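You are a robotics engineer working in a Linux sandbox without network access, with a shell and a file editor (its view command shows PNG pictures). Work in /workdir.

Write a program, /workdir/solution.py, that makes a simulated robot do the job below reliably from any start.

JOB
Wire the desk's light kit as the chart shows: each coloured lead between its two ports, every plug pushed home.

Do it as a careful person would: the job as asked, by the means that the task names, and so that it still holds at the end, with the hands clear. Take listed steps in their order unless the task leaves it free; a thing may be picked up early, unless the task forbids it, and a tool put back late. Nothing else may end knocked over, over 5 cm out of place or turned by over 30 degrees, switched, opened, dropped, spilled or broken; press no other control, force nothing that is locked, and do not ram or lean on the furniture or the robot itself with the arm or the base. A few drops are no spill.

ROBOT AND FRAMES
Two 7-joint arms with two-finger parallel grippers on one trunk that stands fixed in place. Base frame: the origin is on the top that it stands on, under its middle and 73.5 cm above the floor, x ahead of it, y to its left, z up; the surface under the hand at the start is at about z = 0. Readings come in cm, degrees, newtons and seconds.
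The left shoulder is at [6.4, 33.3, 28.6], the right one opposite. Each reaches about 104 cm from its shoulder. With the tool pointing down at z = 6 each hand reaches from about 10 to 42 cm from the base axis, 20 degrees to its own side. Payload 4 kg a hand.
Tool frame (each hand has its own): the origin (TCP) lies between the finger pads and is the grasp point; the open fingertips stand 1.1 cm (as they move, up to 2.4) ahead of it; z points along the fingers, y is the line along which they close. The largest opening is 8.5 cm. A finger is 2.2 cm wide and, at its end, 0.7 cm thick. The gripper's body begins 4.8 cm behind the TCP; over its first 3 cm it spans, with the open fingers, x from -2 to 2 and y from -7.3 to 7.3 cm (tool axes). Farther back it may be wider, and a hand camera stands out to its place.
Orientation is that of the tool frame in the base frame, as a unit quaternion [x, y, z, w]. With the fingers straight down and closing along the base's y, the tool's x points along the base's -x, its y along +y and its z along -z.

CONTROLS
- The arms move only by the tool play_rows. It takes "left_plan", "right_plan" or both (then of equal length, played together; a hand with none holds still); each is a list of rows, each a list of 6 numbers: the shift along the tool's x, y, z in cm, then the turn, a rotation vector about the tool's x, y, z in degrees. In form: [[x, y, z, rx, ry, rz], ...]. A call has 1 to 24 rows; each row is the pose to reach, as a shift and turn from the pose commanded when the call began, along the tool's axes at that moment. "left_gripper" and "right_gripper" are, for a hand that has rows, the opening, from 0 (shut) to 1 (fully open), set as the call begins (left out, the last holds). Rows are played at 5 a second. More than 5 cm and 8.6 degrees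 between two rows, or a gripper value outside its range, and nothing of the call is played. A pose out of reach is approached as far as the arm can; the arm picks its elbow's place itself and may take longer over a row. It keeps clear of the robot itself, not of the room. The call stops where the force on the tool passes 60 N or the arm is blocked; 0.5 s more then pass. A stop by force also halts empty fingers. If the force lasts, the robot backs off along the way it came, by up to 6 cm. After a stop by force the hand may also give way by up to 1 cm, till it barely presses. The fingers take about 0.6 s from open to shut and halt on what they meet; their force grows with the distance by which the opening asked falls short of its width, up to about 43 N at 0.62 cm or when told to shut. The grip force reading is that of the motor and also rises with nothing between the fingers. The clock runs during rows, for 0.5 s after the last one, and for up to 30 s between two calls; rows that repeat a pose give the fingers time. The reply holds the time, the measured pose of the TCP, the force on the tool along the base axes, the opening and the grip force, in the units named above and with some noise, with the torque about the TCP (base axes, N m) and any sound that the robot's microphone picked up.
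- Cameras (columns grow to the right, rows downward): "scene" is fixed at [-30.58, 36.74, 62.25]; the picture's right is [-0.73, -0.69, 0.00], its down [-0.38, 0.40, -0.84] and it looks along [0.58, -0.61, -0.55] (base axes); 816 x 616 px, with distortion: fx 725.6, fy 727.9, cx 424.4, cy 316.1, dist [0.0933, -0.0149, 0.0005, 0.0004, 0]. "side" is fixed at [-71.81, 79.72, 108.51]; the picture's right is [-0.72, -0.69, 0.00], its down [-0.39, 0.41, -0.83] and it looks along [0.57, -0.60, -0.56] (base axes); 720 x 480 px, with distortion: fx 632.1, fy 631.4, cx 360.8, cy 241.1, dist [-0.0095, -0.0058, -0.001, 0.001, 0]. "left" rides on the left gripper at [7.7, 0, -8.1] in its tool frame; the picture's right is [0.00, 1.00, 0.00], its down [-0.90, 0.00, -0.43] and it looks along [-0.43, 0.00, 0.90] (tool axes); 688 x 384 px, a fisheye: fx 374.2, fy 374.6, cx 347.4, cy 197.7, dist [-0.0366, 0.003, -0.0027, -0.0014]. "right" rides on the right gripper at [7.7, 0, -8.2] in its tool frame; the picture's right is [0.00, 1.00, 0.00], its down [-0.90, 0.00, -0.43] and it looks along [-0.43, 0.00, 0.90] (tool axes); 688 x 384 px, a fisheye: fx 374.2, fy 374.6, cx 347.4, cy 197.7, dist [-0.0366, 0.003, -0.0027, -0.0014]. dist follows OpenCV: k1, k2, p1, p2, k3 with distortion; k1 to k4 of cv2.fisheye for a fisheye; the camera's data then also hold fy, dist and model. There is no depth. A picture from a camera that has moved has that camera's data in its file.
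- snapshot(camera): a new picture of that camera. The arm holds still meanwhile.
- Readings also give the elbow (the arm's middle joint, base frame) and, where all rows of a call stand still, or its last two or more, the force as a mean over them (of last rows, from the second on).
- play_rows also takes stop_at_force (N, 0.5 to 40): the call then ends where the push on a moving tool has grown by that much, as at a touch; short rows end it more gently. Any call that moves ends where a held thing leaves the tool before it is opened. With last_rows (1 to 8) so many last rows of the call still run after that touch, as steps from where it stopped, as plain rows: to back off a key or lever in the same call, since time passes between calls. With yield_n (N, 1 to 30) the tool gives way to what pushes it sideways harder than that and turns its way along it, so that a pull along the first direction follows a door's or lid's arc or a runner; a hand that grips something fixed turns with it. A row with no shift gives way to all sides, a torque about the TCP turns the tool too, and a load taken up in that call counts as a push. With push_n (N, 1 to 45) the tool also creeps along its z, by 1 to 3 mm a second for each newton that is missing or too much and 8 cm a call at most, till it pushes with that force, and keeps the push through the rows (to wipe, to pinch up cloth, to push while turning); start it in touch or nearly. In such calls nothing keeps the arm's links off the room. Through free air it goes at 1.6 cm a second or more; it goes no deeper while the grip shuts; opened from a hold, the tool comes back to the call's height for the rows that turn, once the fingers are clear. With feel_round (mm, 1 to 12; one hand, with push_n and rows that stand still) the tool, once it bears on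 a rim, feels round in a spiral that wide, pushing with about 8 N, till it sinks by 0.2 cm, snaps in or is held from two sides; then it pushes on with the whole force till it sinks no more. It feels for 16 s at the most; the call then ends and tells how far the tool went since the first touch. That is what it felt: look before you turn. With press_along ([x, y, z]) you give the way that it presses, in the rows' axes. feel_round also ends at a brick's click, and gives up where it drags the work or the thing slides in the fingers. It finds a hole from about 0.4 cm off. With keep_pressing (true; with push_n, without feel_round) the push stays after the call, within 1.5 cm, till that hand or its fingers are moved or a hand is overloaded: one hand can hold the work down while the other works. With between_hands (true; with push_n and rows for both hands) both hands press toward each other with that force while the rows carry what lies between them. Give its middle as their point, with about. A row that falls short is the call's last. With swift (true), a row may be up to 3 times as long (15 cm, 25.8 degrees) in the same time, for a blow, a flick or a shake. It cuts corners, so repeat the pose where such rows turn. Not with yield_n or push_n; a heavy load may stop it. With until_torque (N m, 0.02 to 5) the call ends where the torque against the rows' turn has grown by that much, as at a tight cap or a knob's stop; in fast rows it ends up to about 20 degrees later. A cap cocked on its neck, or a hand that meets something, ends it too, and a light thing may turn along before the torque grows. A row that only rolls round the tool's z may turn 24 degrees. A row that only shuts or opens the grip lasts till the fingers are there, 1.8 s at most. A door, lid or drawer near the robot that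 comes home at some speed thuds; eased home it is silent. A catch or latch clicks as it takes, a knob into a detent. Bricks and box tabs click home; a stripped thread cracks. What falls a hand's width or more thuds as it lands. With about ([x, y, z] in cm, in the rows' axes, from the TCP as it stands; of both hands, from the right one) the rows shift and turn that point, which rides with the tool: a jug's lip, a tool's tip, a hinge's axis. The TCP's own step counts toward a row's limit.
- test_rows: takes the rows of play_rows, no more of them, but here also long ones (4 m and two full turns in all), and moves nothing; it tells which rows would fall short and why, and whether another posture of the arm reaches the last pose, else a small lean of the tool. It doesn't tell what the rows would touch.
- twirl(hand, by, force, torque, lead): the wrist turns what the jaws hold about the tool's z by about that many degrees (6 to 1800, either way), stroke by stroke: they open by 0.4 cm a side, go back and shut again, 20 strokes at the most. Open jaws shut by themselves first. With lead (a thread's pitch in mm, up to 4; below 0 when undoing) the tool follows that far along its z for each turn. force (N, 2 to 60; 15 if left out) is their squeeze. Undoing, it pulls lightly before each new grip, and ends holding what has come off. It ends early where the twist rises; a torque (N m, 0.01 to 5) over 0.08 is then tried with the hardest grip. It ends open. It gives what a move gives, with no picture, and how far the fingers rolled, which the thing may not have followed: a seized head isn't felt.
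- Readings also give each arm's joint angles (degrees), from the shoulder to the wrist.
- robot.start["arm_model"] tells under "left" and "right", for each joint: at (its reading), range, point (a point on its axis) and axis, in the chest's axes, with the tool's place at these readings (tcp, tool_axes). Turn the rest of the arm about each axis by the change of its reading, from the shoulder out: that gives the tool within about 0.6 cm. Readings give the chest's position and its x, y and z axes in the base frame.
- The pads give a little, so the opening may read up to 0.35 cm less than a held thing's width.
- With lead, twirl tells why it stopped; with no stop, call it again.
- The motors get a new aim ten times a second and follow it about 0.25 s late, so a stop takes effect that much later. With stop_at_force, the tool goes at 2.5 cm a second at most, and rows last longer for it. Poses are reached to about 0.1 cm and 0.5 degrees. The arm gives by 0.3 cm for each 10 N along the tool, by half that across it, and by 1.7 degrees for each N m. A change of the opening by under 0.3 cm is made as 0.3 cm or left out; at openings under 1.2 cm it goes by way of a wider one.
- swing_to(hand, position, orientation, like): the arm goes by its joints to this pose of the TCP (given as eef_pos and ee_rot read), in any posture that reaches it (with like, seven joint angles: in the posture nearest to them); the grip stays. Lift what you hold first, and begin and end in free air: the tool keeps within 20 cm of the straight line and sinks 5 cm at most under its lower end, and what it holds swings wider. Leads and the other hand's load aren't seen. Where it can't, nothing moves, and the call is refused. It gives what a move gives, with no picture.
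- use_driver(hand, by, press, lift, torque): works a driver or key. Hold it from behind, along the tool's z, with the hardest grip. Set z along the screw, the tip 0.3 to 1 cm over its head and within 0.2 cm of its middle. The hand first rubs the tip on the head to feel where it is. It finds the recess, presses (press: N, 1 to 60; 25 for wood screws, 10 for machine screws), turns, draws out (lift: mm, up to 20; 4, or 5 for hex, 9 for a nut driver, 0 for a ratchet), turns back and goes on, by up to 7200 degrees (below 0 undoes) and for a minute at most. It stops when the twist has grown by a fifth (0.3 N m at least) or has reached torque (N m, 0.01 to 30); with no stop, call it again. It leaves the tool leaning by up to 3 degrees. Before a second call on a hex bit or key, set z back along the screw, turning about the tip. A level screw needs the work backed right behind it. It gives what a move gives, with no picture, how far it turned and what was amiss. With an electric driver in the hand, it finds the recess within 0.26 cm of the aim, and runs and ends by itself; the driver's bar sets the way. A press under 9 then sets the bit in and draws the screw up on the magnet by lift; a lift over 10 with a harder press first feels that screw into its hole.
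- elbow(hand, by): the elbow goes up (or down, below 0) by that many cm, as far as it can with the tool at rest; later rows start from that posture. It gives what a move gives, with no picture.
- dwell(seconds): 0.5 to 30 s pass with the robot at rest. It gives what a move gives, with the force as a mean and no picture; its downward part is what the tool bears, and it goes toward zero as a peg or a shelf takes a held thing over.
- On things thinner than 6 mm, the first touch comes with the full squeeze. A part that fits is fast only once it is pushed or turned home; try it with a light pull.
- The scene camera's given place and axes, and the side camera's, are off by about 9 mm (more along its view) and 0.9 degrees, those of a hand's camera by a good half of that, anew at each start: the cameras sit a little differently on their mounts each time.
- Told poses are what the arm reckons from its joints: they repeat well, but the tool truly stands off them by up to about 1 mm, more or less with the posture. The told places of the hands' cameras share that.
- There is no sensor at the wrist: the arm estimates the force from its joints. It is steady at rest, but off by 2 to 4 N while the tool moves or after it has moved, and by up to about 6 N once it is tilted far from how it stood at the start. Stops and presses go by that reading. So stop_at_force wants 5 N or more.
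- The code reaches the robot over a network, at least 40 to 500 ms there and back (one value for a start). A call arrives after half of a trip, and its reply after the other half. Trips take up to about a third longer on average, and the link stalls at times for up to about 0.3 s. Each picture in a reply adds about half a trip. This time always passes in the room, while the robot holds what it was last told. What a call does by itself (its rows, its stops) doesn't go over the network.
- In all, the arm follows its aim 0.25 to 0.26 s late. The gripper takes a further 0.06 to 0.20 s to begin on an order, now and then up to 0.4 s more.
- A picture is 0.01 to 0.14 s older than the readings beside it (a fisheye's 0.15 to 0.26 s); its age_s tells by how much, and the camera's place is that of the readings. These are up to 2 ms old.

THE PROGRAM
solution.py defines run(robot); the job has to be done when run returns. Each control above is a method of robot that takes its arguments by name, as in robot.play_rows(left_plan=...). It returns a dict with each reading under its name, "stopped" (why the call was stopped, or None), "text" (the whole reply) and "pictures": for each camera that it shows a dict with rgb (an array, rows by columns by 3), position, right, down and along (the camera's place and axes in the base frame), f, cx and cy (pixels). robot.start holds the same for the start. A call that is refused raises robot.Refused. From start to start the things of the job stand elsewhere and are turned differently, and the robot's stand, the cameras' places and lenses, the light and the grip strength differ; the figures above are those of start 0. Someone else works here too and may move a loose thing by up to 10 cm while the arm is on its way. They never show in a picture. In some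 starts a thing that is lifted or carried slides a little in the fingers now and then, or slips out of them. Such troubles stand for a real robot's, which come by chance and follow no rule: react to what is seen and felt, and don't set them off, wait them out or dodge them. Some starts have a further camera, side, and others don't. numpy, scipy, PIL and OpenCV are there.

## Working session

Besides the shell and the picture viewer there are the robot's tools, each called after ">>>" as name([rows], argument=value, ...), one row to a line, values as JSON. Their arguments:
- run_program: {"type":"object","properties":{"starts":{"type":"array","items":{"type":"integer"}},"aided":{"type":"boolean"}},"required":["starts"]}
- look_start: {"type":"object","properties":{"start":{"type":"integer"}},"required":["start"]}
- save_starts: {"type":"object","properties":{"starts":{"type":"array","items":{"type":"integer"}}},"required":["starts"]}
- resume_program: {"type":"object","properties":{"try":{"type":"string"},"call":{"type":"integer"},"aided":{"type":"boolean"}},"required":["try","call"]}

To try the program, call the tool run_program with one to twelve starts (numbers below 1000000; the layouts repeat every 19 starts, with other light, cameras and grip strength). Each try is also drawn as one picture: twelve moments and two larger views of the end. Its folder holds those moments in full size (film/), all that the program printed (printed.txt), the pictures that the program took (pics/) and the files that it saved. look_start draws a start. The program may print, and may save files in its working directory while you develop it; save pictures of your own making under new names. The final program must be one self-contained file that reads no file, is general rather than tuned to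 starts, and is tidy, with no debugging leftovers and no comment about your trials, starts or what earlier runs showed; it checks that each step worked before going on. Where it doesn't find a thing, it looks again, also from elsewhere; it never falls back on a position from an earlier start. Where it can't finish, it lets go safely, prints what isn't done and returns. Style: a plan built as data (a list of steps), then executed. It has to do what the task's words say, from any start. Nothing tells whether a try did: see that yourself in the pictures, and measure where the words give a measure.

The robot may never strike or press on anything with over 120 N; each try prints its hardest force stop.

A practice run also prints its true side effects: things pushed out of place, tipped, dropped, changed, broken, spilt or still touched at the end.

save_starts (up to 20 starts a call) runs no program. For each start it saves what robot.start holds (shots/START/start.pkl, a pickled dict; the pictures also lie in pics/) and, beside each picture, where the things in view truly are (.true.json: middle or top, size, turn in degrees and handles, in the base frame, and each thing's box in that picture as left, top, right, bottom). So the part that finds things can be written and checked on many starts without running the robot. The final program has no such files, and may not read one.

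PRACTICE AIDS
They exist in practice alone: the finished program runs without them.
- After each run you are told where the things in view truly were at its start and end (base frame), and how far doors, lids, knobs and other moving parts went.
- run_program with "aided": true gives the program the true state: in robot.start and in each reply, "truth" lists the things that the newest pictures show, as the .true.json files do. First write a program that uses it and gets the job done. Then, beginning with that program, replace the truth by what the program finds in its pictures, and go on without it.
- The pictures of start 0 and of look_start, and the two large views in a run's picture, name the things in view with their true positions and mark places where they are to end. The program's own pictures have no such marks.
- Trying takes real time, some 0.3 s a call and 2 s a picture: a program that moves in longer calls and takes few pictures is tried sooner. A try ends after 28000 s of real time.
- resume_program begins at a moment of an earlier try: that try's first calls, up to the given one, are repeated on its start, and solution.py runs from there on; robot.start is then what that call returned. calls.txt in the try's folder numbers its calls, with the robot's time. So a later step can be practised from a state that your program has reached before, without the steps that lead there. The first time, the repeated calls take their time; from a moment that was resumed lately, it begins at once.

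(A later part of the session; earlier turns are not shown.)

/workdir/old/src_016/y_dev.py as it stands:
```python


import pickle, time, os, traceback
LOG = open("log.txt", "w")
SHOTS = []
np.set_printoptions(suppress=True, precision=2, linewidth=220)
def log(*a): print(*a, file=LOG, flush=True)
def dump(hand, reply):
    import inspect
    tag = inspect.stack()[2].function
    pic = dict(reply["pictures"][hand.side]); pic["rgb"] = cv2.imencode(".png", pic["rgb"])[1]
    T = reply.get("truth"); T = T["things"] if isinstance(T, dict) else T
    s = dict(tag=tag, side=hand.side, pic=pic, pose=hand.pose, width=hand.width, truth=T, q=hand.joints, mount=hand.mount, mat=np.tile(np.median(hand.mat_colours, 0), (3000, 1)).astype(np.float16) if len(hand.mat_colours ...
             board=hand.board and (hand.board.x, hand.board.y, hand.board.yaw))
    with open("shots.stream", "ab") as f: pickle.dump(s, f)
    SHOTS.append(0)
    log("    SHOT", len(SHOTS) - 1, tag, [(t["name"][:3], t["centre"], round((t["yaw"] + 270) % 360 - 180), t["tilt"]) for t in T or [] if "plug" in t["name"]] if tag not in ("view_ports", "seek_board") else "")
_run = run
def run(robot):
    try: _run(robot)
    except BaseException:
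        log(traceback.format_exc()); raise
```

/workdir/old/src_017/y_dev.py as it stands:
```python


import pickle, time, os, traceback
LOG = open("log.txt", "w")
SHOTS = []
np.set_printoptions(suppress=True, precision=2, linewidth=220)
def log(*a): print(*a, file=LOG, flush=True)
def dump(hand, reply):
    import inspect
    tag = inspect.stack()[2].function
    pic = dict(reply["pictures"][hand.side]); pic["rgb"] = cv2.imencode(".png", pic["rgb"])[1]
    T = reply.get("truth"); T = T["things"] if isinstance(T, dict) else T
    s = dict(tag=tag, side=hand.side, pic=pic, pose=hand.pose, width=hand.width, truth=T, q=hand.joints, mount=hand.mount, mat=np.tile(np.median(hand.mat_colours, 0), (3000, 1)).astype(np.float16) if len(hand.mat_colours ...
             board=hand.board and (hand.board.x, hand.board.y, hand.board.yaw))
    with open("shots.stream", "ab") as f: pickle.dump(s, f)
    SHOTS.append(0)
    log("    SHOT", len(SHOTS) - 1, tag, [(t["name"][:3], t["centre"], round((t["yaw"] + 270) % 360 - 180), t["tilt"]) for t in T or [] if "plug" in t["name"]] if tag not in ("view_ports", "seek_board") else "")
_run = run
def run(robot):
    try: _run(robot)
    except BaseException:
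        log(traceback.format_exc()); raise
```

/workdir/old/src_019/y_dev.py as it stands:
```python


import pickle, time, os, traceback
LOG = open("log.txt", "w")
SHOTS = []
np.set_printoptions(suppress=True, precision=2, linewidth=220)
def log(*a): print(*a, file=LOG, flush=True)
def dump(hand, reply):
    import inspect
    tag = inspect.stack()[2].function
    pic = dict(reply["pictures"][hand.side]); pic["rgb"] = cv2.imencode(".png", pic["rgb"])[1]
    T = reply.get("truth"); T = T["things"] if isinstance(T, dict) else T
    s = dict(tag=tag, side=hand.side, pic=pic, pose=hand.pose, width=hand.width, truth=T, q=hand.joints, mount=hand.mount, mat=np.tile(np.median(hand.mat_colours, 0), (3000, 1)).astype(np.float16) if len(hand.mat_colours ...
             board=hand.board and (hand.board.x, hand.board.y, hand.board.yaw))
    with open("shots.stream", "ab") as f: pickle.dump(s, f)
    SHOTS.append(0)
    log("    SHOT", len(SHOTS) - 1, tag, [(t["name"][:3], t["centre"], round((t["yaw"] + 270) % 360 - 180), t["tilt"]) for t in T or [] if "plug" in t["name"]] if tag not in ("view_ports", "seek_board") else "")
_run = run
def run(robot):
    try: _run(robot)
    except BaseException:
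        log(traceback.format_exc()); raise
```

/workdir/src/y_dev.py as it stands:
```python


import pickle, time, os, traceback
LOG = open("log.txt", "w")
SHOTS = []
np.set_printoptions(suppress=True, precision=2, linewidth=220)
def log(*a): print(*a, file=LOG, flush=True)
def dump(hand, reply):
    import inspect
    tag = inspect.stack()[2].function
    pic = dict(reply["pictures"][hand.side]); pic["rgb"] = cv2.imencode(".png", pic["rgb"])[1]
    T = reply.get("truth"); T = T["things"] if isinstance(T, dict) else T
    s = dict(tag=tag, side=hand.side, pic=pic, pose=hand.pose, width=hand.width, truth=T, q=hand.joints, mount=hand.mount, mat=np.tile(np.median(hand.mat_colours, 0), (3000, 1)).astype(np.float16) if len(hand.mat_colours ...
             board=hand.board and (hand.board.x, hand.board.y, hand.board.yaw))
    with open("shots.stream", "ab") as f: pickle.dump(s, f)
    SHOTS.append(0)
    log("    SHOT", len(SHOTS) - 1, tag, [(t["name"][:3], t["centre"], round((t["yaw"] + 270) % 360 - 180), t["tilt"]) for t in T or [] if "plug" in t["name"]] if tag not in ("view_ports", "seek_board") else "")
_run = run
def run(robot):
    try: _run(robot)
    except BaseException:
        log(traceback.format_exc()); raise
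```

>>> run_program(starts=[1,2,3,6,9,10,12,13,14,17,18,11], aided=true)

```text
start 1: the program ran to its end; ended at 888 s after 411 calls; force stops 0; side effects: none; picture: runs/020_start1/film.png
truly, at the start (base frame, cm): black lead middle [13.1, -7.1, 0.3]; black plug middle [14.0, 5.4, 0.6], turned -9.0 degrees; black plug middle [17.6, -18.7, 0.6], turned -154.0 degrees; red lead middle [15.7, 3.5, 0.3]; red plug middle [19.4, 15.6, 0.7], turned -22.0 degrees; red plug middle [17.2, -8.6, 0.7], turned -168.0 degrees; yellow lead middle [27.4, -17.6, 0.3]; yellow plug middle [30.0, -5.3, 0.7], turned -16.0 degrees; yellow plug middle [30.3, -29.7, 0.7], turned -162.0 degrees; blue lead middle [25.9, -26.1, 0.4]; blue plug middle [28.1, -13.8, 0.7], turned -13.0 degrees; blue plug middle [29.0, -38.2, 0.7], turned -161.0 degrees; amber bulb middle [41.5, -51.3, 4.7], turned -90.0 degrees; white bulb middle [33.5, -51.3, 4.7], turned -90.0 degrees; amber bulb middle [25.5, -51.3, 4.7], turned -90.0 degrees; end cap middle [42.5, -57.8, 1.4], turned -90.0 degrees
truly, at the end (base frame, cm): black lead middle [24.1, 11.8, 3.5]; black plug middle [31.0, 16.0, 3.7], turned 89.0 degrees; black plug middle [31.0, 7.2, 3.7], turned 90.0 degrees; red lead middle [23.9, -2.7, 3.0]; red plug middle [31.0, 1.2, 3.7], turned -90.0 degrees; red plug middle [31.0, -6.5, 3.7], turned -90.0 degrees; yellow lead middle [24.2, -16.9, 2.5]; yellow plug middle [31.0, -11.0, 3.6], turned -89.0 degrees; yellow plug middle [31.0, -22.0, 3.7], turned -90.0 degrees; blue lead middle [24.3, -21.8, 2.7]; blue plug middle [31.0, -15.5, 3.6], turned -90.0 degrees; blue plug middle [31.0, -28.1, 3.6], turned -91.0 degrees; amber bulb middle [25.5, -51.3, 4.7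], turned -90.0 degrees; white bulb middle [33.5, -51.3, 4.7], turned -90.0 degrees; white bulb middle [17.5, -51.3, 4.7], turned -90.0 degrees; amber bulb middle [41.5, -51.3, 4.7], turned -90.0 degrees
All four leads are wired as the chart shows, with every plug home.

start 2: the program ran to its end; ended at 787 s after 362 calls; force stops 0; side effects: none; picture: runs/020_start2/film.png
truly, at the start (base frame, cm): black lead middle [27.3, 5.8, 0.3]; black plug middle [29.4, 18.1, 0.6], turned -14.0 degrees; black plug middle [30.6, -6.2, 0.6], turned -160.0 degrees; red lead middle [11.0, -6.7, 0.4]; red plug middle [11.2, 5.8, 0.7], turned -5.0 degrees; red plug middle [16.3, -18.0, 0.7], turned -150.0 degrees; yellow lead middle [13.4, -20.1, 0.3]; yellow plug middle [18.4, -8.7, 0.7], turned -28.0 degrees; yellow plug middle [13.7, -32.6, 0.7], turned -174.0 degrees; blue lead middle [22.2, -24.7, 0.3]; blue plug middle [24.1, -12.3, 0.7], turned -13.0 degrees; blue plug middle [25.8, -36.6, 0.7], turned -159.0 degrees; amber bulb middle [41.5, -51.3, 4.7], turned -90.0 degrees; white bulb middle [33.5, -51.3, 4.7], turned -90.0 degrees; amber bulb middle [25.5, -51.3, 4.7], turned -90.0 degrees; bulb holder middle [29.5, -51.3, 1.3], turned -90.0 degrees
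truly, at the end (base frame, cm): black lead middle [23.9, 11.6, 3.1]; black plug middle [31.0, 16.0, 3.7], turned -90.0 degrees; black plug middle [31.0, 7.2, 3.7], turned -90.0 degrees; red lead middle [23.9, -2.9, 2.5]; red plug middle [31.0, 1.2, 3.6], turned -90.0 degrees; red plug middle [31.0, -6.5, 3.7], turned -89.0 degrees; yellow lead middle [24.1, -16.2, 3.1]; yellow plug middle [31.0, -11.0, 3.7], turned -90.0 degrees; yellow plug middle [31.0, -22.0, 3.7], turned -90.0 degrees; blue lead middle [24.4, -21.8, 2.8]; blue plug middle [31.0, -15.5, 3.7], turned -90.0 degrees; blue plug middle [31.0, -28.1, 3.7], turned -90.0 degrees; amber bulb middle [25.5, -51.3, 4.7], turned -90.0 degrees; white bulb middle [33.5, -51.3, 4.7], turned -90.0 degrees; white bulb middle [17.5, -51.3, 4.7], turned -90.0 degrees; amber bulb middle [41.5, -51.3, 4.7], turned -90.0 degrees
push_home: it slipped out of the fingers
All four leads are wired as the chart shows, with every plug home.

start 3: the program ran to its end; ended at 915 s after 409 calls; force stops 0; side effects: none; picture: runs/020_start3/film.png
truly, at the start (base frame, cm): black lead middle [13.3, -5.2, 0.3]; black plug middle [14.6, 7.2, 0.6], turned -10.0 degrees; black plug middle [17.5, -16.9, 0.6], turned -156.0 degrees; red lead middle [18.7, 8.3, 0.3]; red plug middle [20.1, 20.7, 0.7], turned -11.0 degrees; red plug middle [22.6, -3.5, 0.7], turned -157.0 degrees; yellow lead middle [11.8, -18.1, 0.4]; yellow plug middle [15.9, -6.3, 0.7], turned -24.0 degrees; yellow plug middle [13.3, -30.5, 0.7], turned -169.0 degrees; blue lead middle [26.1, -25.0, 0.3]; blue plug middle [30.1, -13.2, 0.7], turned -23.0 degrees; blue plug middle [27.6, -37.4, 0.7], turned -169.0 degrees; amber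 bulb middle [41.5, -51.3, 4.7], turned -90.0 degrees; white bulb middle [33.5, -51.3, 4.7], turned -90.0 degrees; end cap middle [42.5, -57.8, 1.4], turned -90.0 degrees; amber bulb middle [25.5, -51.3, 4.7], turned -90.0 degrees
truly, at the end (base frame, cm): black lead middle [23.9, 11.7, 2.9]; black plug middle [31.0, 16.0, 3.7], turned -90.0 degrees; black plug middle [31.0, 7.2, 3.6], turned -90.0 degrees; red lead middle [23.9, -2.6, 3.5]; red plug middle [31.0, 1.2, 3.7], turned -90.0 degrees; red plug middle [31.0, -6.5, 3.7], turned -150.0 degrees; yellow lead middle [24.2, -16.5, 3.1]; yellow plug middle [31.0, -11.0, 3.7], turned -90.0 degrees; yellow plug middle [31.0, -22.0, 3.8], turned -90.0 degrees; blue lead middle [24.3, -21.5, 2.8]; blue plug middle [31.0, -15.5, 3.7], turned -89.0 degrees; blue plug middle [31.0, -28.0, 3.7], turned -93.0 degrees; amber bulb middle [25.5, -51.3, 4.7], turned -90.0 degrees; white bulb middle [33.5, -51.3, 4.7], turned -90.0 degrees; white bulb middle [17.5, -51.3, 4.7], turned -90.0 degrees; amber bulb middle [41.5, -51.3, 4.7], turned -90.0 degrees
push_home: it slipped out of the fingers
push_home: it slipped out of the fingers
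All four leads are wired as the chart shows, with every plug home.

start 6: the program ran to its end; ended at 980 s after 427 calls; force stops 0; side effects: none; picture: runs/020_start6/film.png
truly, at the start (base frame, cm): black lead middle [27.8, 6.2, 0.3]; black plug middle [30.5, 18.4, 0.6], turned -17.0 degrees; black plug middle [30.6, -5.9, 0.6], turned -163.0 degrees; red lead middle [18.4, 9.3, 0.3]; red plug middle [21.3, 21.4, 0.7], turned -18.0 degrees; red plug middle [20.9, -3.0, 0.7], turned -164.0 degrees; yellow lead middle [15.3, -25.3, 0.3]; yellow plug middle [14.4, -12.9, 0.7], turned 0.0 degrees; yellow plug middle [21.5, -36.2, 0.7], turned -146.0 degrees; blue lead middle [25.9, -25.3, 0.3]; blue plug middle [29.5, -13.3, 0.7], turned -22.0 degrees; blue plug middle [27.7, -37.6, 0.7], turned -167.0 degrees; amber bulb middle [41.5, -51.3, 4.7], turned -90.0 degrees; white bulb middle [33.5, -51.3, 4.7], turned -90.0 degrees; end cap middle [42.5, -57.8, 1.4], turned -90.0 degrees; amber bulb middle [25.5, -51.3, 4.7], turned -90.0 degrees
truly, at the end (base frame, cm): black lead middle [23.8, 11.7, 3.0]; black plug middle [31.0, 16.0, 3.7], turned -90.0 degrees; black plug middle [31.0, 7.2, 3.7], turned -90.0 degrees; red lead middle [23.8, -2.7, 2.9]; red plug middle [31.0, 1.2, 3.7], turned -90.0 degrees; red plug middle [31.0, -6.5, 3.7], turned -90.0 degrees; yellow lead middle [24.1, -16.5, 3.0]; yellow plug middle [31.0, -11.0, 3.7], turned -90.0 degrees; yellow plug middle [31.0, -22.0, 3.7], turned -90.0 degrees; blue lead middle [24.3, -21.5, 2.8]; blue plug middle [31.0, -15.5, 3.7], turned -90.0 degrees; blue plug middle [31.0, -28.1, 3.7], turned -90.0 degrees; amber bulb middle [25.5, -51.3, 4.7], turned -90.0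 degrees; white bulb middle [33.5, -51.3, 4.7], turned -90.0 degrees; white bulb middle [17.5, -51.3, 4.7], turned -90.0 degrees; amber bulb middle [41.5, -51.3, 4.7], turned -90.0 degrees
bring: it slipped out of the fingers
bring: it slipped out of the fingers
All four leads are wired as the chart shows, with every plug home.

start 9: the program ran to its end; ended at 859 s after 361 calls; force stops 0; side effects: none; picture: runs/020_start9/film.png
truly, at the start (base frame, cm): black lead middle [26.5, 5.6, 0.3]; black plug middle [28.5, 17.9, 0.6], turned -14.0 degrees; black plug middle [30.0, -6.4, 0.6], turned -159.0 degrees; red lead middle [12.4, -1.4, 0.3]; red plug middle [13.6, 11.0, 0.7], turned -10.0 degrees; red plug middle [16.5, -13.2, 0.7], turned -157.0 degrees; yellow lead middle [12.5, -16.1, 0.4]; yellow plug middle [14.8, -3.9, 0.7], turned -16.0 degrees; yellow plug middle [15.9, -28.1, 0.7], turned -160.0 degrees; blue lead middle [26.0, -25.0, 0.3]; blue plug middle [29.4, -13.0, 0.7], turned -20.0 degrees; blue plug middle [28.1, -37.3, 0.7], turned -166.0 degrees; amber bulb middle [41.5, -51.3, 4.7], turned -90.0 degrees; white bulb middle [33.5, -51.3, 4.7], turned -90.0 degrees; amber bulb middle [25.5, -51.3, 4.7], turned -90.0 degrees; bulb holder middle [29.5, -51.3, 1.3], turned -90.0 degrees
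truly, at the end (base frame, cm): black lead middle [23.9, 11.7, 2.9]; black plug middle [31.0, 16.0, 3.7], turned -90.0 degrees; black plug middle [31.0, 7.2, 3.6], turned -90.0 degrees; red lead middle [24.0, -2.7, 3.3]; red plug middle [31.0, 1.2, 3.7], turned -90.0 degrees; red plug middle [31.0, -6.5, 3.8], turned -90.0 degrees; yellow lead middle [24.2, -16.5, 4.0]; yellow plug middle [31.0, -11.0, 3.7], turned 1.0 degrees; yellow plug middle [31.0, -22.0, 3.7], turned 28.0 degrees; blue lead middle [24.4, -21.8, 2.7]; blue plug middle [31.0, -15.5, 3.7], turned -90.0 degrees; blue plug middle [31.0, -28.1, 3.6], turned -90.0 degrees; amber bulb middle [25.5, -51.3, 4.7], turned -90.0 degrees; white bulb middle [33.5, -51.3, 4.7], turned -90.0 degrees; white bulb middle [17.5, -51.3, 4.7], turned -90.0 degrees; amber bulb middle [41.5, -51.3, 4.7], turned -90.0 degrees
All four leads are wired as the chart shows, with every plug home.

start 10: the program ran to its end; ended at 856 s after 365 calls; force stops 0; side effects: none; picture: runs/020_start10/film.png
truly, at the start (base frame, cm): black lead middle [12.2, 0.8, 0.3]; black plug middle [13.8, 13.2, 0.6], turned -10.0 degrees; black plug middle [15.9, -11.1, 0.7], turned -158.0 degrees; red lead middle [18.4, 6.2, 0.3]; red plug middle [18.1, 18.7, 0.7], turned -3.0 degrees; red plug middle [24.0, -4.9, 0.7], turned -149.0 degrees; yellow lead middle [14.2, -15.3, 0.3]; yellow plug middle [17.9, -3.4, 0.7], turned -22.0 degrees; yellow plug middle [15.9, -27.7, 0.7], turned -168.0 degrees; blue lead middle [22.8, -26.0, 0.3]; blue plug middle [26.1, -13.9, 0.7], turned -20.0 degrees; blue plug middle [24.9, -38.3, 0.7], turned -166.0 degrees; amber bulb middle [41.5, -51.3, 4.7], turned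 -90.0 degrees; white bulb middle [33.5, -51.3, 4.7], turned -90.0 degrees; amber bulb middle [25.5, -51.3, 4.7], turned -90.0 degrees; bulb holder middle [29.5, -51.3, 1.3], turned -90.0 degrees
truly, at the end (base frame, cm): black lead middle [23.9, 11.7, 3.0]; black plug middle [31.0, 16.0, 3.7], turned -90.0 degrees; black plug middle [31.0, 7.2, 3.7], turned -90.0 degrees; red lead middle [23.9, -2.6, 3.0]; red plug middle [31.0, 1.2, 3.7], turned -90.0 degrees; red plug middle [31.0, -6.5, 3.7], turned -90.0 degrees; yellow lead middle [24.2, -16.5, 4.1]; yellow plug middle [31.0, -11.0, 3.7], turned -19.0 degrees; yellow plug middle [31.0, -22.0, 3.7], turned 168.0 degrees; blue lead middle [24.4, -21.9, 2.9]; blue plug middle [31.0, -15.5, 3.7], turned -90.0 degrees; blue plug middle [31.0, -28.1, 3.7], turned -90.0 degrees; amber bulb middle [25.5, -51.3, 4.7], turned -90.0 degrees; white bulb middle [33.5, -51.3, 4.7], turned -90.0 degrees; white bulb middle [17.5, -51.3, 4.7], turned -90.0 degrees; amber bulb middle [41.5, -51.3, 4.7], turned -90.0 degrees
bring: it slipped out of the fingers
push_home: it slipped out of the fingers
All four leads are wired as the chart shows, with every plug home.

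start 12: the program ran to its end; ended at 1120 s after 525 calls; force stops 0; side effects: none; picture: runs/020_start12/film.png
truly, at the start (base frame, cm): black lead middle [25.0, -13.2, 0.3]; black plug middle [27.8, -1.0, 0.6], turned -17.0 degrees; black plug middle [27.8, -25.4, 0.6], turned -163.0 degrees; red lead middle [18.5, -10.5, 0.3]; red plug middle [23.4, 1.0, 0.7], turned -27.0 degrees; red plug middle [19.1, -23.0, 0.7], turned -173.0 degrees; yellow lead middle [17.5, -45.0, 0.3]; yellow plug middle [19.6, -32.7, 0.7], turned -14.0 degrees; yellow plug middle [20.9, -57.0, 0.7], turned -160.0 degrees; blue lead middle [24.6, -46.1, 0.3]; blue plug middle [29.5, -34.6, 0.7], turned -27.0 degrees; blue plug middle [25.2, -58.6, 0.7], turned -173.0 degrees; amber bulb middle [41.5, -71.3, 4.7], turned -90.0 degrees; white bulb middle [33.5, -71.3, 4.7], turned -90.0 degrees; amber bulb middle [25.5, -71.3, 4.7], turned -90.0 degrees; end cap middle [42.5, -77.8, 1.4], turned -90.0 degrees
truly, at the end (base frame, cm): black lead middle [23.9, -8.4, 2.7]; black plug middle [31.0, -4.0, 3.7], turned -90.0 degrees; black plug middle [31.0, -12.8, 3.6], turned -90.0 degrees; red lead middle [23.8, -22.6, 3.9]; red plug middle [31.0, -18.8, 3.7], turned 39.0 degrees; red plug middle [31.0, -26.5, 3.7], turned -124.0 degrees; yellow lead middle [24.2, -36.2, 3.0]; yellow plug middle [31.0, -31.0, 3.7], turned -90.0 degrees; yellow plug middle [31.0, -42.0, 3.6], turned -90.0 degrees; blue lead middle [24.4, -42.0, 2.8]; blue plug middle [31.0, -35.5, 3.7], turned -90.0 degrees; blue plug middle [31.0, -48.1, 3.7], turned -90.0 degrees; amber bulb middle [25.5, -71.3, 4.7], turned -90.0 degrees; castor holder middle [29.8, 56.7, 1.7],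 turned -90.0 degrees; white bulb middle [33.5, -71.3, 4.7], turned -90.0 degrees; white bulb middle [17.5, -71.3, 4.7], turned -90.0 degrees
bring: it slipped out of the fingers
bring: it slipped out of the fingers
pinch: the fingers came down on something
approach: the arm can't follow the way
approach: the arm can't follow the way
approach: the arm can't follow the way
approach: the arm can't follow the way
All four leads are wired as the chart shows, with every plug home.

start 13: the program ran to its end; ended at 704 s after 341 calls; force stops 0; side effects: none; picture: runs/020_start13/film.png
truly, at the start (base frame, cm): black lead middle [15.0, -2.2, 1.0]; black plug middle [17.3, 10.0, 0.6], turned -16.0 degrees; black plug middle [18.0, -14.3, 0.6], turned -161.0 degrees; red lead middle [18.3, 5.1, 0.3]; red plug middle [20.4, 17.7, 0.7], turned -15.0 degrees; red plug middle [21.2, -6.7, 0.7], turned -161.0 degrees; yellow lead middle [14.8, -17.8, 0.3]; yellow plug middle [14.9, -5.3, 0.7], turned -5.0 degrees; yellow plug middle [20.1, -29.2, 0.7], turned -151.0 degrees; blue lead middle [25.4, -22.5, 0.3]; blue plug middle [30.1, -10.9, 0.7], turned -27.0 degrees; blue plug middle [26.1, -35.0, 0.7], turned -172.0 degrees; white bulb middle [33.5, -51.3, 4.7], turned -90.0 degrees; amber bulb middle [41.5, -51.3, 4.7], turned -90.0 degrees; amber bulb middle [25.5, -51.3, 4.7], turned -90.0 degrees; castor socket middle [33.0, 25.0, 2.0], turned -90.0 degrees
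truly, at the end (base frame, cm): black lead middle [23.9, 11.6, 3.8]; black plug middle [31.0, 16.0, 3.7], turned -90.0 degrees; black plug middle [31.0, 7.2, 3.7], turned -90.0 degrees; red lead middle [24.0, -3.5, 3.0]; red plug middle [31.0, 1.2, 3.7], turned -90.0 degrees; red plug middle [31.0, -6.5, 3.7], turned -90.0 degrees; yellow lead middle [24.1, -16.5, 2.9]; yellow plug middle [31.0, -11.0, 3.7], turned -90.0 degrees; yellow plug middle [31.0, -22.0, 3.7], turned -90.0 degrees; blue lead middle [24.4, -21.9, 2.7]; blue plug middle [31.0, -15.5, 3.7], turned -90.0 degrees; blue plug middle [31.0, -28.1, 3.7], turned -90.0 degrees; amber bulb middle [25.5, -51.3, 4.7], turned -90.0 degrees; white bulb middle [33.5, -51.3, 4.7], turned -90.0 degrees; white bulb middle [17.5, -51.3, 4.7], turned -90.0 degrees; amber bulb middle [41.5, -51.3, 4.7], turned -90.0 degrees
push_home: it slipped out of the fingers
All four leads are wired as the chart shows, with every plug home.

start 14: the program ran to its end; ended at 751 s after 341 calls; force stops 0; side effects: none; picture: runs/020_start14/film.png
truly, at the start (base frame, cm): black lead middle [26.9, 1.7, 0.3]; black plug middle [29.7, 13.8, 0.6], turned -17.0 degrees; black plug middle [29.6, -10.5, 0.6], turned -163.0 degrees; red lead middle [10.8, -6.0, 0.3]; red plug middle [16.2, 5.3, 0.7], turned -30.0 degrees; red plug middle [10.8, -18.5, 0.7], turned -176.0 degrees; yellow lead middle [13.5, -20.5, 0.3]; yellow plug middle [15.4, -8.2, 0.7], turned -13.0 degrees; yellow plug middle [17.1, -32.5, 0.7], turned -159.0 degrees; blue lead middle [25.0, -29.0, 0.3]; blue plug middle [29.5, -17.3, 0.7], turned -26.0 degrees; blue plug middle [25.9, -41.4, 0.7], turned -171.0 degrees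; amber bulb middle [41.5, -56.3, 4.7], turned -90.0 degrees; white bulb middle [33.5, -56.3, 4.7], turned -90.0 degrees; amber bulb middle [25.5, -56.3, 4.7], turned -90.0 degrees; end cap middle [42.5, -62.8, 1.4], turned -90.0 degrees
truly, at the end (base frame, cm): black lead middle [23.9, 6.6, 3.0]; black plug middle [31.0, 11.0, 3.7], turned -90.0 degrees; black plug middle [31.0, 2.2, 3.7], turned -90.0 degrees; red lead middle [24.0, -7.8, 2.6]; red plug middle [31.0, -3.8, 3.7], turned -90.0 degrees; red plug middle [31.0, -11.5, 3.7], turned -90.0 degrees; yellow lead middle [24.1, -21.5, 3.0]; yellow plug middle [31.0, -16.0, 3.7], turned -90.0 degrees; yellow plug middle [31.0, -27.0, 3.7], turned -90.0 degrees; blue lead middle [24.4, -26.7, 2.8]; blue plug middle [31.0, -20.5, 3.7], turned -90.0 degrees; blue plug middle [31.0, -33.1, 3.7], turned -90.0 degrees; amber bulb middle [25.5, -56.3, 4.7], turned -90.0 degrees; white bulb middle [33.5, -56.3, 4.7], turned -90.0 degrees; white bulb middle [17.5, -56.3, 4.7], turned -90.0 degrees; amber bulb middle [41.5, -56.3, 4.7], turned -90.0 degrees
push_home: it slipped out of the fingers
All four leads are wired as the chart shows, with every plug home.

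start 17: the program ran to its end; ended at 657 s after 327 calls; force stops 0; side effects: none; picture: runs/020_start17/film.png
truly, at the start (base frame, cm): black lead middle [26.3, 5.9, 0.3]; black plug middle [29.4, 18.0, 0.6], turned -16.0 degrees; black plug middle [29.0, -6.1, 0.6], turned -158.0 degrees; red lead middle [23.6, 10.8, 0.5]; red plug middle [22.0, 23.1, 0.7], turned 3.0 degrees; red plug middle [30.6, 0.4, 0.7], turned -142.0 degrees; yellow lead middle [13.1, -16.3, 0.3]; yellow plug middle [17.3, -4.5, 0.7], turned -24.0 degrees; yellow plug middle [14.4, -28.7, 0.7], turned -170.0 degrees; blue lead middle [23.4, -26.8, 0.3]; blue plug middle [26.4, -14.7, 0.7], turned -18.0 degrees; blue plug middle [25.9, -39.1, 0.7], turned -164.0 degrees; amber bulb middle [41.5, -51.3, 4.7], turned -90.0 degrees; white bulb middle [33.5, -51.3, 4.7], turned -90.0 degrees; amber bulb middle [25.5, -51.3, 4.7], turned -90.0 degrees; bulb holder middle [29.5, -51.3, 1.3], turned -90.0 degrees
truly, at the end (base frame, cm): black lead middle [23.9, 11.7, 3.0]; black plug middle [31.0, 16.0, 3.7], turned -90.0 degrees; black plug middle [31.0, 7.2, 3.7], turned -90.0 degrees; red lead middle [23.9, -2.6, 2.8]; red plug middle [31.0, 1.2, 3.6], turned -90.0 degrees; red plug middle [31.0, -6.5, 3.7], turned -90.0 degrees; yellow lead middle [24.1, -16.5, 3.0]; yellow plug middle [31.0, -11.0, 3.7], turned -90.0 degrees; yellow plug middle [31.0, -22.0, 3.7], turned -90.0 degrees; blue lead middle [24.4, -21.8, 2.8]; blue plug middle [31.0, -15.5, 3.7], turned -89.0 degrees; blue plug middle [31.0, -28.1, 3.7], turned -90.0 degrees; amber bulb middle [25.5, -51.3, 4.7], turned -90.0 degrees; white bulb middle [33.5, -51.3, 4.7], turned -90.0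 degrees; white bulb middle [17.5, -51.3, 4.7], turned -90.0 degrees; amber bulb middle [41.5, -51.3, 4.7], turned -90.0 degrees
bring: it slipped out of the fingers
All four leads are wired as the chart shows, with every plug home.

start 18: the program ran to its end; ended at 789 s after 378 calls; force stops 0; side effects: none; picture: runs/020_start18/film.png
truly, at the start (base frame, cm): black lead middle [26.5, -3.4, 0.3]; black plug middle [28.5, 8.9, 0.6], turned -14.0 degrees; black plug middle [30.1, -15.4, 0.6], turned -159.0 degrees; red lead middle [15.7, -3.6, 0.3]; red plug middle [21.4, 7.5, 0.7], turned -32.0 degrees; red plug middle [15.3, -16.1, 0.7], turned -177.0 degrees; yellow lead middle [17.3, -32.0, 0.3]; yellow plug middle [22.2, -20.5, 0.7], turned -28.0 degrees; yellow plug middle [17.8, -44.5, 0.7], turned -173.0 degrees; blue lead middle [24.6, -35.1, 0.3]; blue plug middle [28.5, -23.2, 0.7], turned -23.0 degrees; blue plug middle [26.1, -47.5, 0.7], turned -169.0 degrees; amber bulb middle [41.5, -61.3, 4.7], turned -90.0 degrees; white bulb middle [33.5, -61.3, 4.7], turned -90.0 degrees; amber bulb middle [25.5, -61.3, 4.7], turned -90.0 degrees; bulb holder middle [29.5, -61.3, 1.3], turned -90.0 degrees
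truly, at the end (base frame, cm): black lead middle [23.9, 1.6, 2.9]; black plug middle [31.0, 6.0, 3.7], turned -90.0 degrees; black plug middle [31.0, -2.8, 3.7], turned -90.0 degrees; red lead middle [23.9, -12.6, 2.9]; red plug middle [31.0, -8.8, 3.7], turned -90.0 degrees; red plug middle [31.0, -16.5, 3.7], turned -90.0 degrees; yellow lead middle [24.1, -26.5, 2.9]; yellow plug middle [31.0, -21.0, 3.7], turned -90.0 degrees; yellow plug middle [31.0, -32.0, 3.6], turned -90.0 degrees; blue lead middle [24.4, -31.8, 2.8]; blue plug middle [31.0, -25.5, 3.7], turned -90.0 degrees; blue plug middle [31.0, -38.1, 3.7], turned -90.0 degrees; amber bulb middle [25.5, -61.3, 4.7], turned -90.0 degrees; white bulb middle [33.5, -61.3, 4.7], turned -90.0 degrees; white bulb middle [17.5, -61.3, 4.7], turned -90.0 degrees; amber bulb middle [41.5, -61.3, 4.7], turned -90.0 degrees
bring: it slipped out of the fingers
All four leads are wired as the chart shows, with every plug home.

start 11: the program ran to its end; ended at 766 s after 374 calls; force stops 0; side effects: none; picture: runs/020_start11/film.png
truly, at the start (base frame, cm): black lead middle [26.9, -3.0, 0.3]; black plug middle [30.6, 8.9, 0.6], turned -21.0 degrees; black plug middle [28.8, -15.3, 0.6], turned -167.0 degrees; red lead middle [17.5, -3.7, 0.3]; red plug middle [19.8, 8.6, 0.7], turned -15.0 degrees; red plug middle [20.7, -15.8, 0.7], turned -161.0 degrees; yellow lead middle [17.2, -35.7, 0.3]; yellow plug middle [21.8, -24.2, 0.7], turned -24.0 degrees; yellow plug middle [17.9, -48.1, 0.7], turned -171.0 degrees; blue lead middle [18.1, -29.3, 0.5]; blue plug middle [13.9, -17.5, 0.7], turned 14.0 degrees; blue plug middle [26.9, -38.3, 0.7], turned -133.0 degrees;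 white bulb middle [33.5, -61.3, 4.7], turned -90.0 degrees; amber bulb middle [41.5, -61.3, 4.7], turned -90.0 degrees; amber bulb middle [25.5, -61.3, 4.7], turned -90.0 degrees; bulb holder middle [29.5, -61.3, 1.3], turned -90.0 degrees
truly, at the end (base frame, cm): black lead middle [23.9, 1.6, 3.0]; black plug middle [31.0, 6.0, 3.7], turned -90.0 degrees; black plug middle [31.0, -2.8, 3.7], turned -90.0 degrees; red lead middle [23.9, -12.6, 2.9]; red plug middle [31.0, -8.8, 3.7], turned -90.0 degrees; red plug middle [31.0, -16.5, 3.7], turned -90.0 degrees; yellow lead middle [24.1, -26.5, 3.0]; yellow plug middle [31.0, -21.0, 3.7], turned -90.0 degrees; yellow plug middle [31.0, -32.0, 3.7], turned -90.0 degrees; blue lead middle [24.4, -31.9, 2.9]; blue plug middle [31.0, -25.5, 3.7], turned -90.0 degrees; blue plug middle [31.0, -38.1, 3.7], turned -90.0 degrees; amber bulb middle [25.5, -61.3, 4.7], turned -90.0 degrees; white bulb middle [33.5, -61.3, 4.7], turned -90.0 degrees; white bulb middle [17.5, -61.3, 4.7], turned -90.0 degrees; amber bulb middle [41.5, -61.3, 4.7], turned -90.0 degrees
All four leads are wired as the chart shows, with every plug home.
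```

```bash
cd /workdir; ls; wc -l src/*.py; cat build.py
```

```text
ba0.py
build.py
camlib.py
dev.py
faults.py
kin.py
lay.py
laydraw.py
lg.sh
log.txt
mo.py
mont.py
mv.py
old
partners.pkl
pics
pr.py
probe_tail.py
runs
sh.py
shifts.pkl
shots
shuffle.py
sm.py
solution.py
src
start0
sv.py
t1.py
t10.py
t11.py
t12.py
t13.py
t14.py
t15.py
t16.py
t17.py
t18.py
t19.py
t2.py
t20.py
t21.py
t22.py
t23.py
t24.py
t25.py
t26.py
t27.py
t28.py
t29.py
t3.py
t30.py
t31.py
t32.py
t33.py
t34.py
t35.py
t36.py
t37.py
t38.py
t4.py
t5.py
t6.py
t7.py
t8.py
t9.py
v
   27 src/a_head.py
  238 src/b_arm.py
  111 src/c_view.py
  112 src/e_board.py
  283 src/f_leads.py
  478 src/g_plan.py
  287 src/h_job.py
   22 src/y_dev.py
 1558 total
import glob,sys,re
final=len(sys.argv)>1
s=''.join(open(f).read() for f in sorted(glob.glob('/workdir/src/[a-w]_*.py')))
if final:
    s=''.join(l for l in s.splitlines(True) if not re.match(r'\s*(log|dump)\(',l))
else: s+=open('/workdir/src/y_dev.py').read()
compile(s,'solution.py','exec')
open('/workdir/solution.py','w').write(s)
print(len(s.splitlines()),'lines')
```

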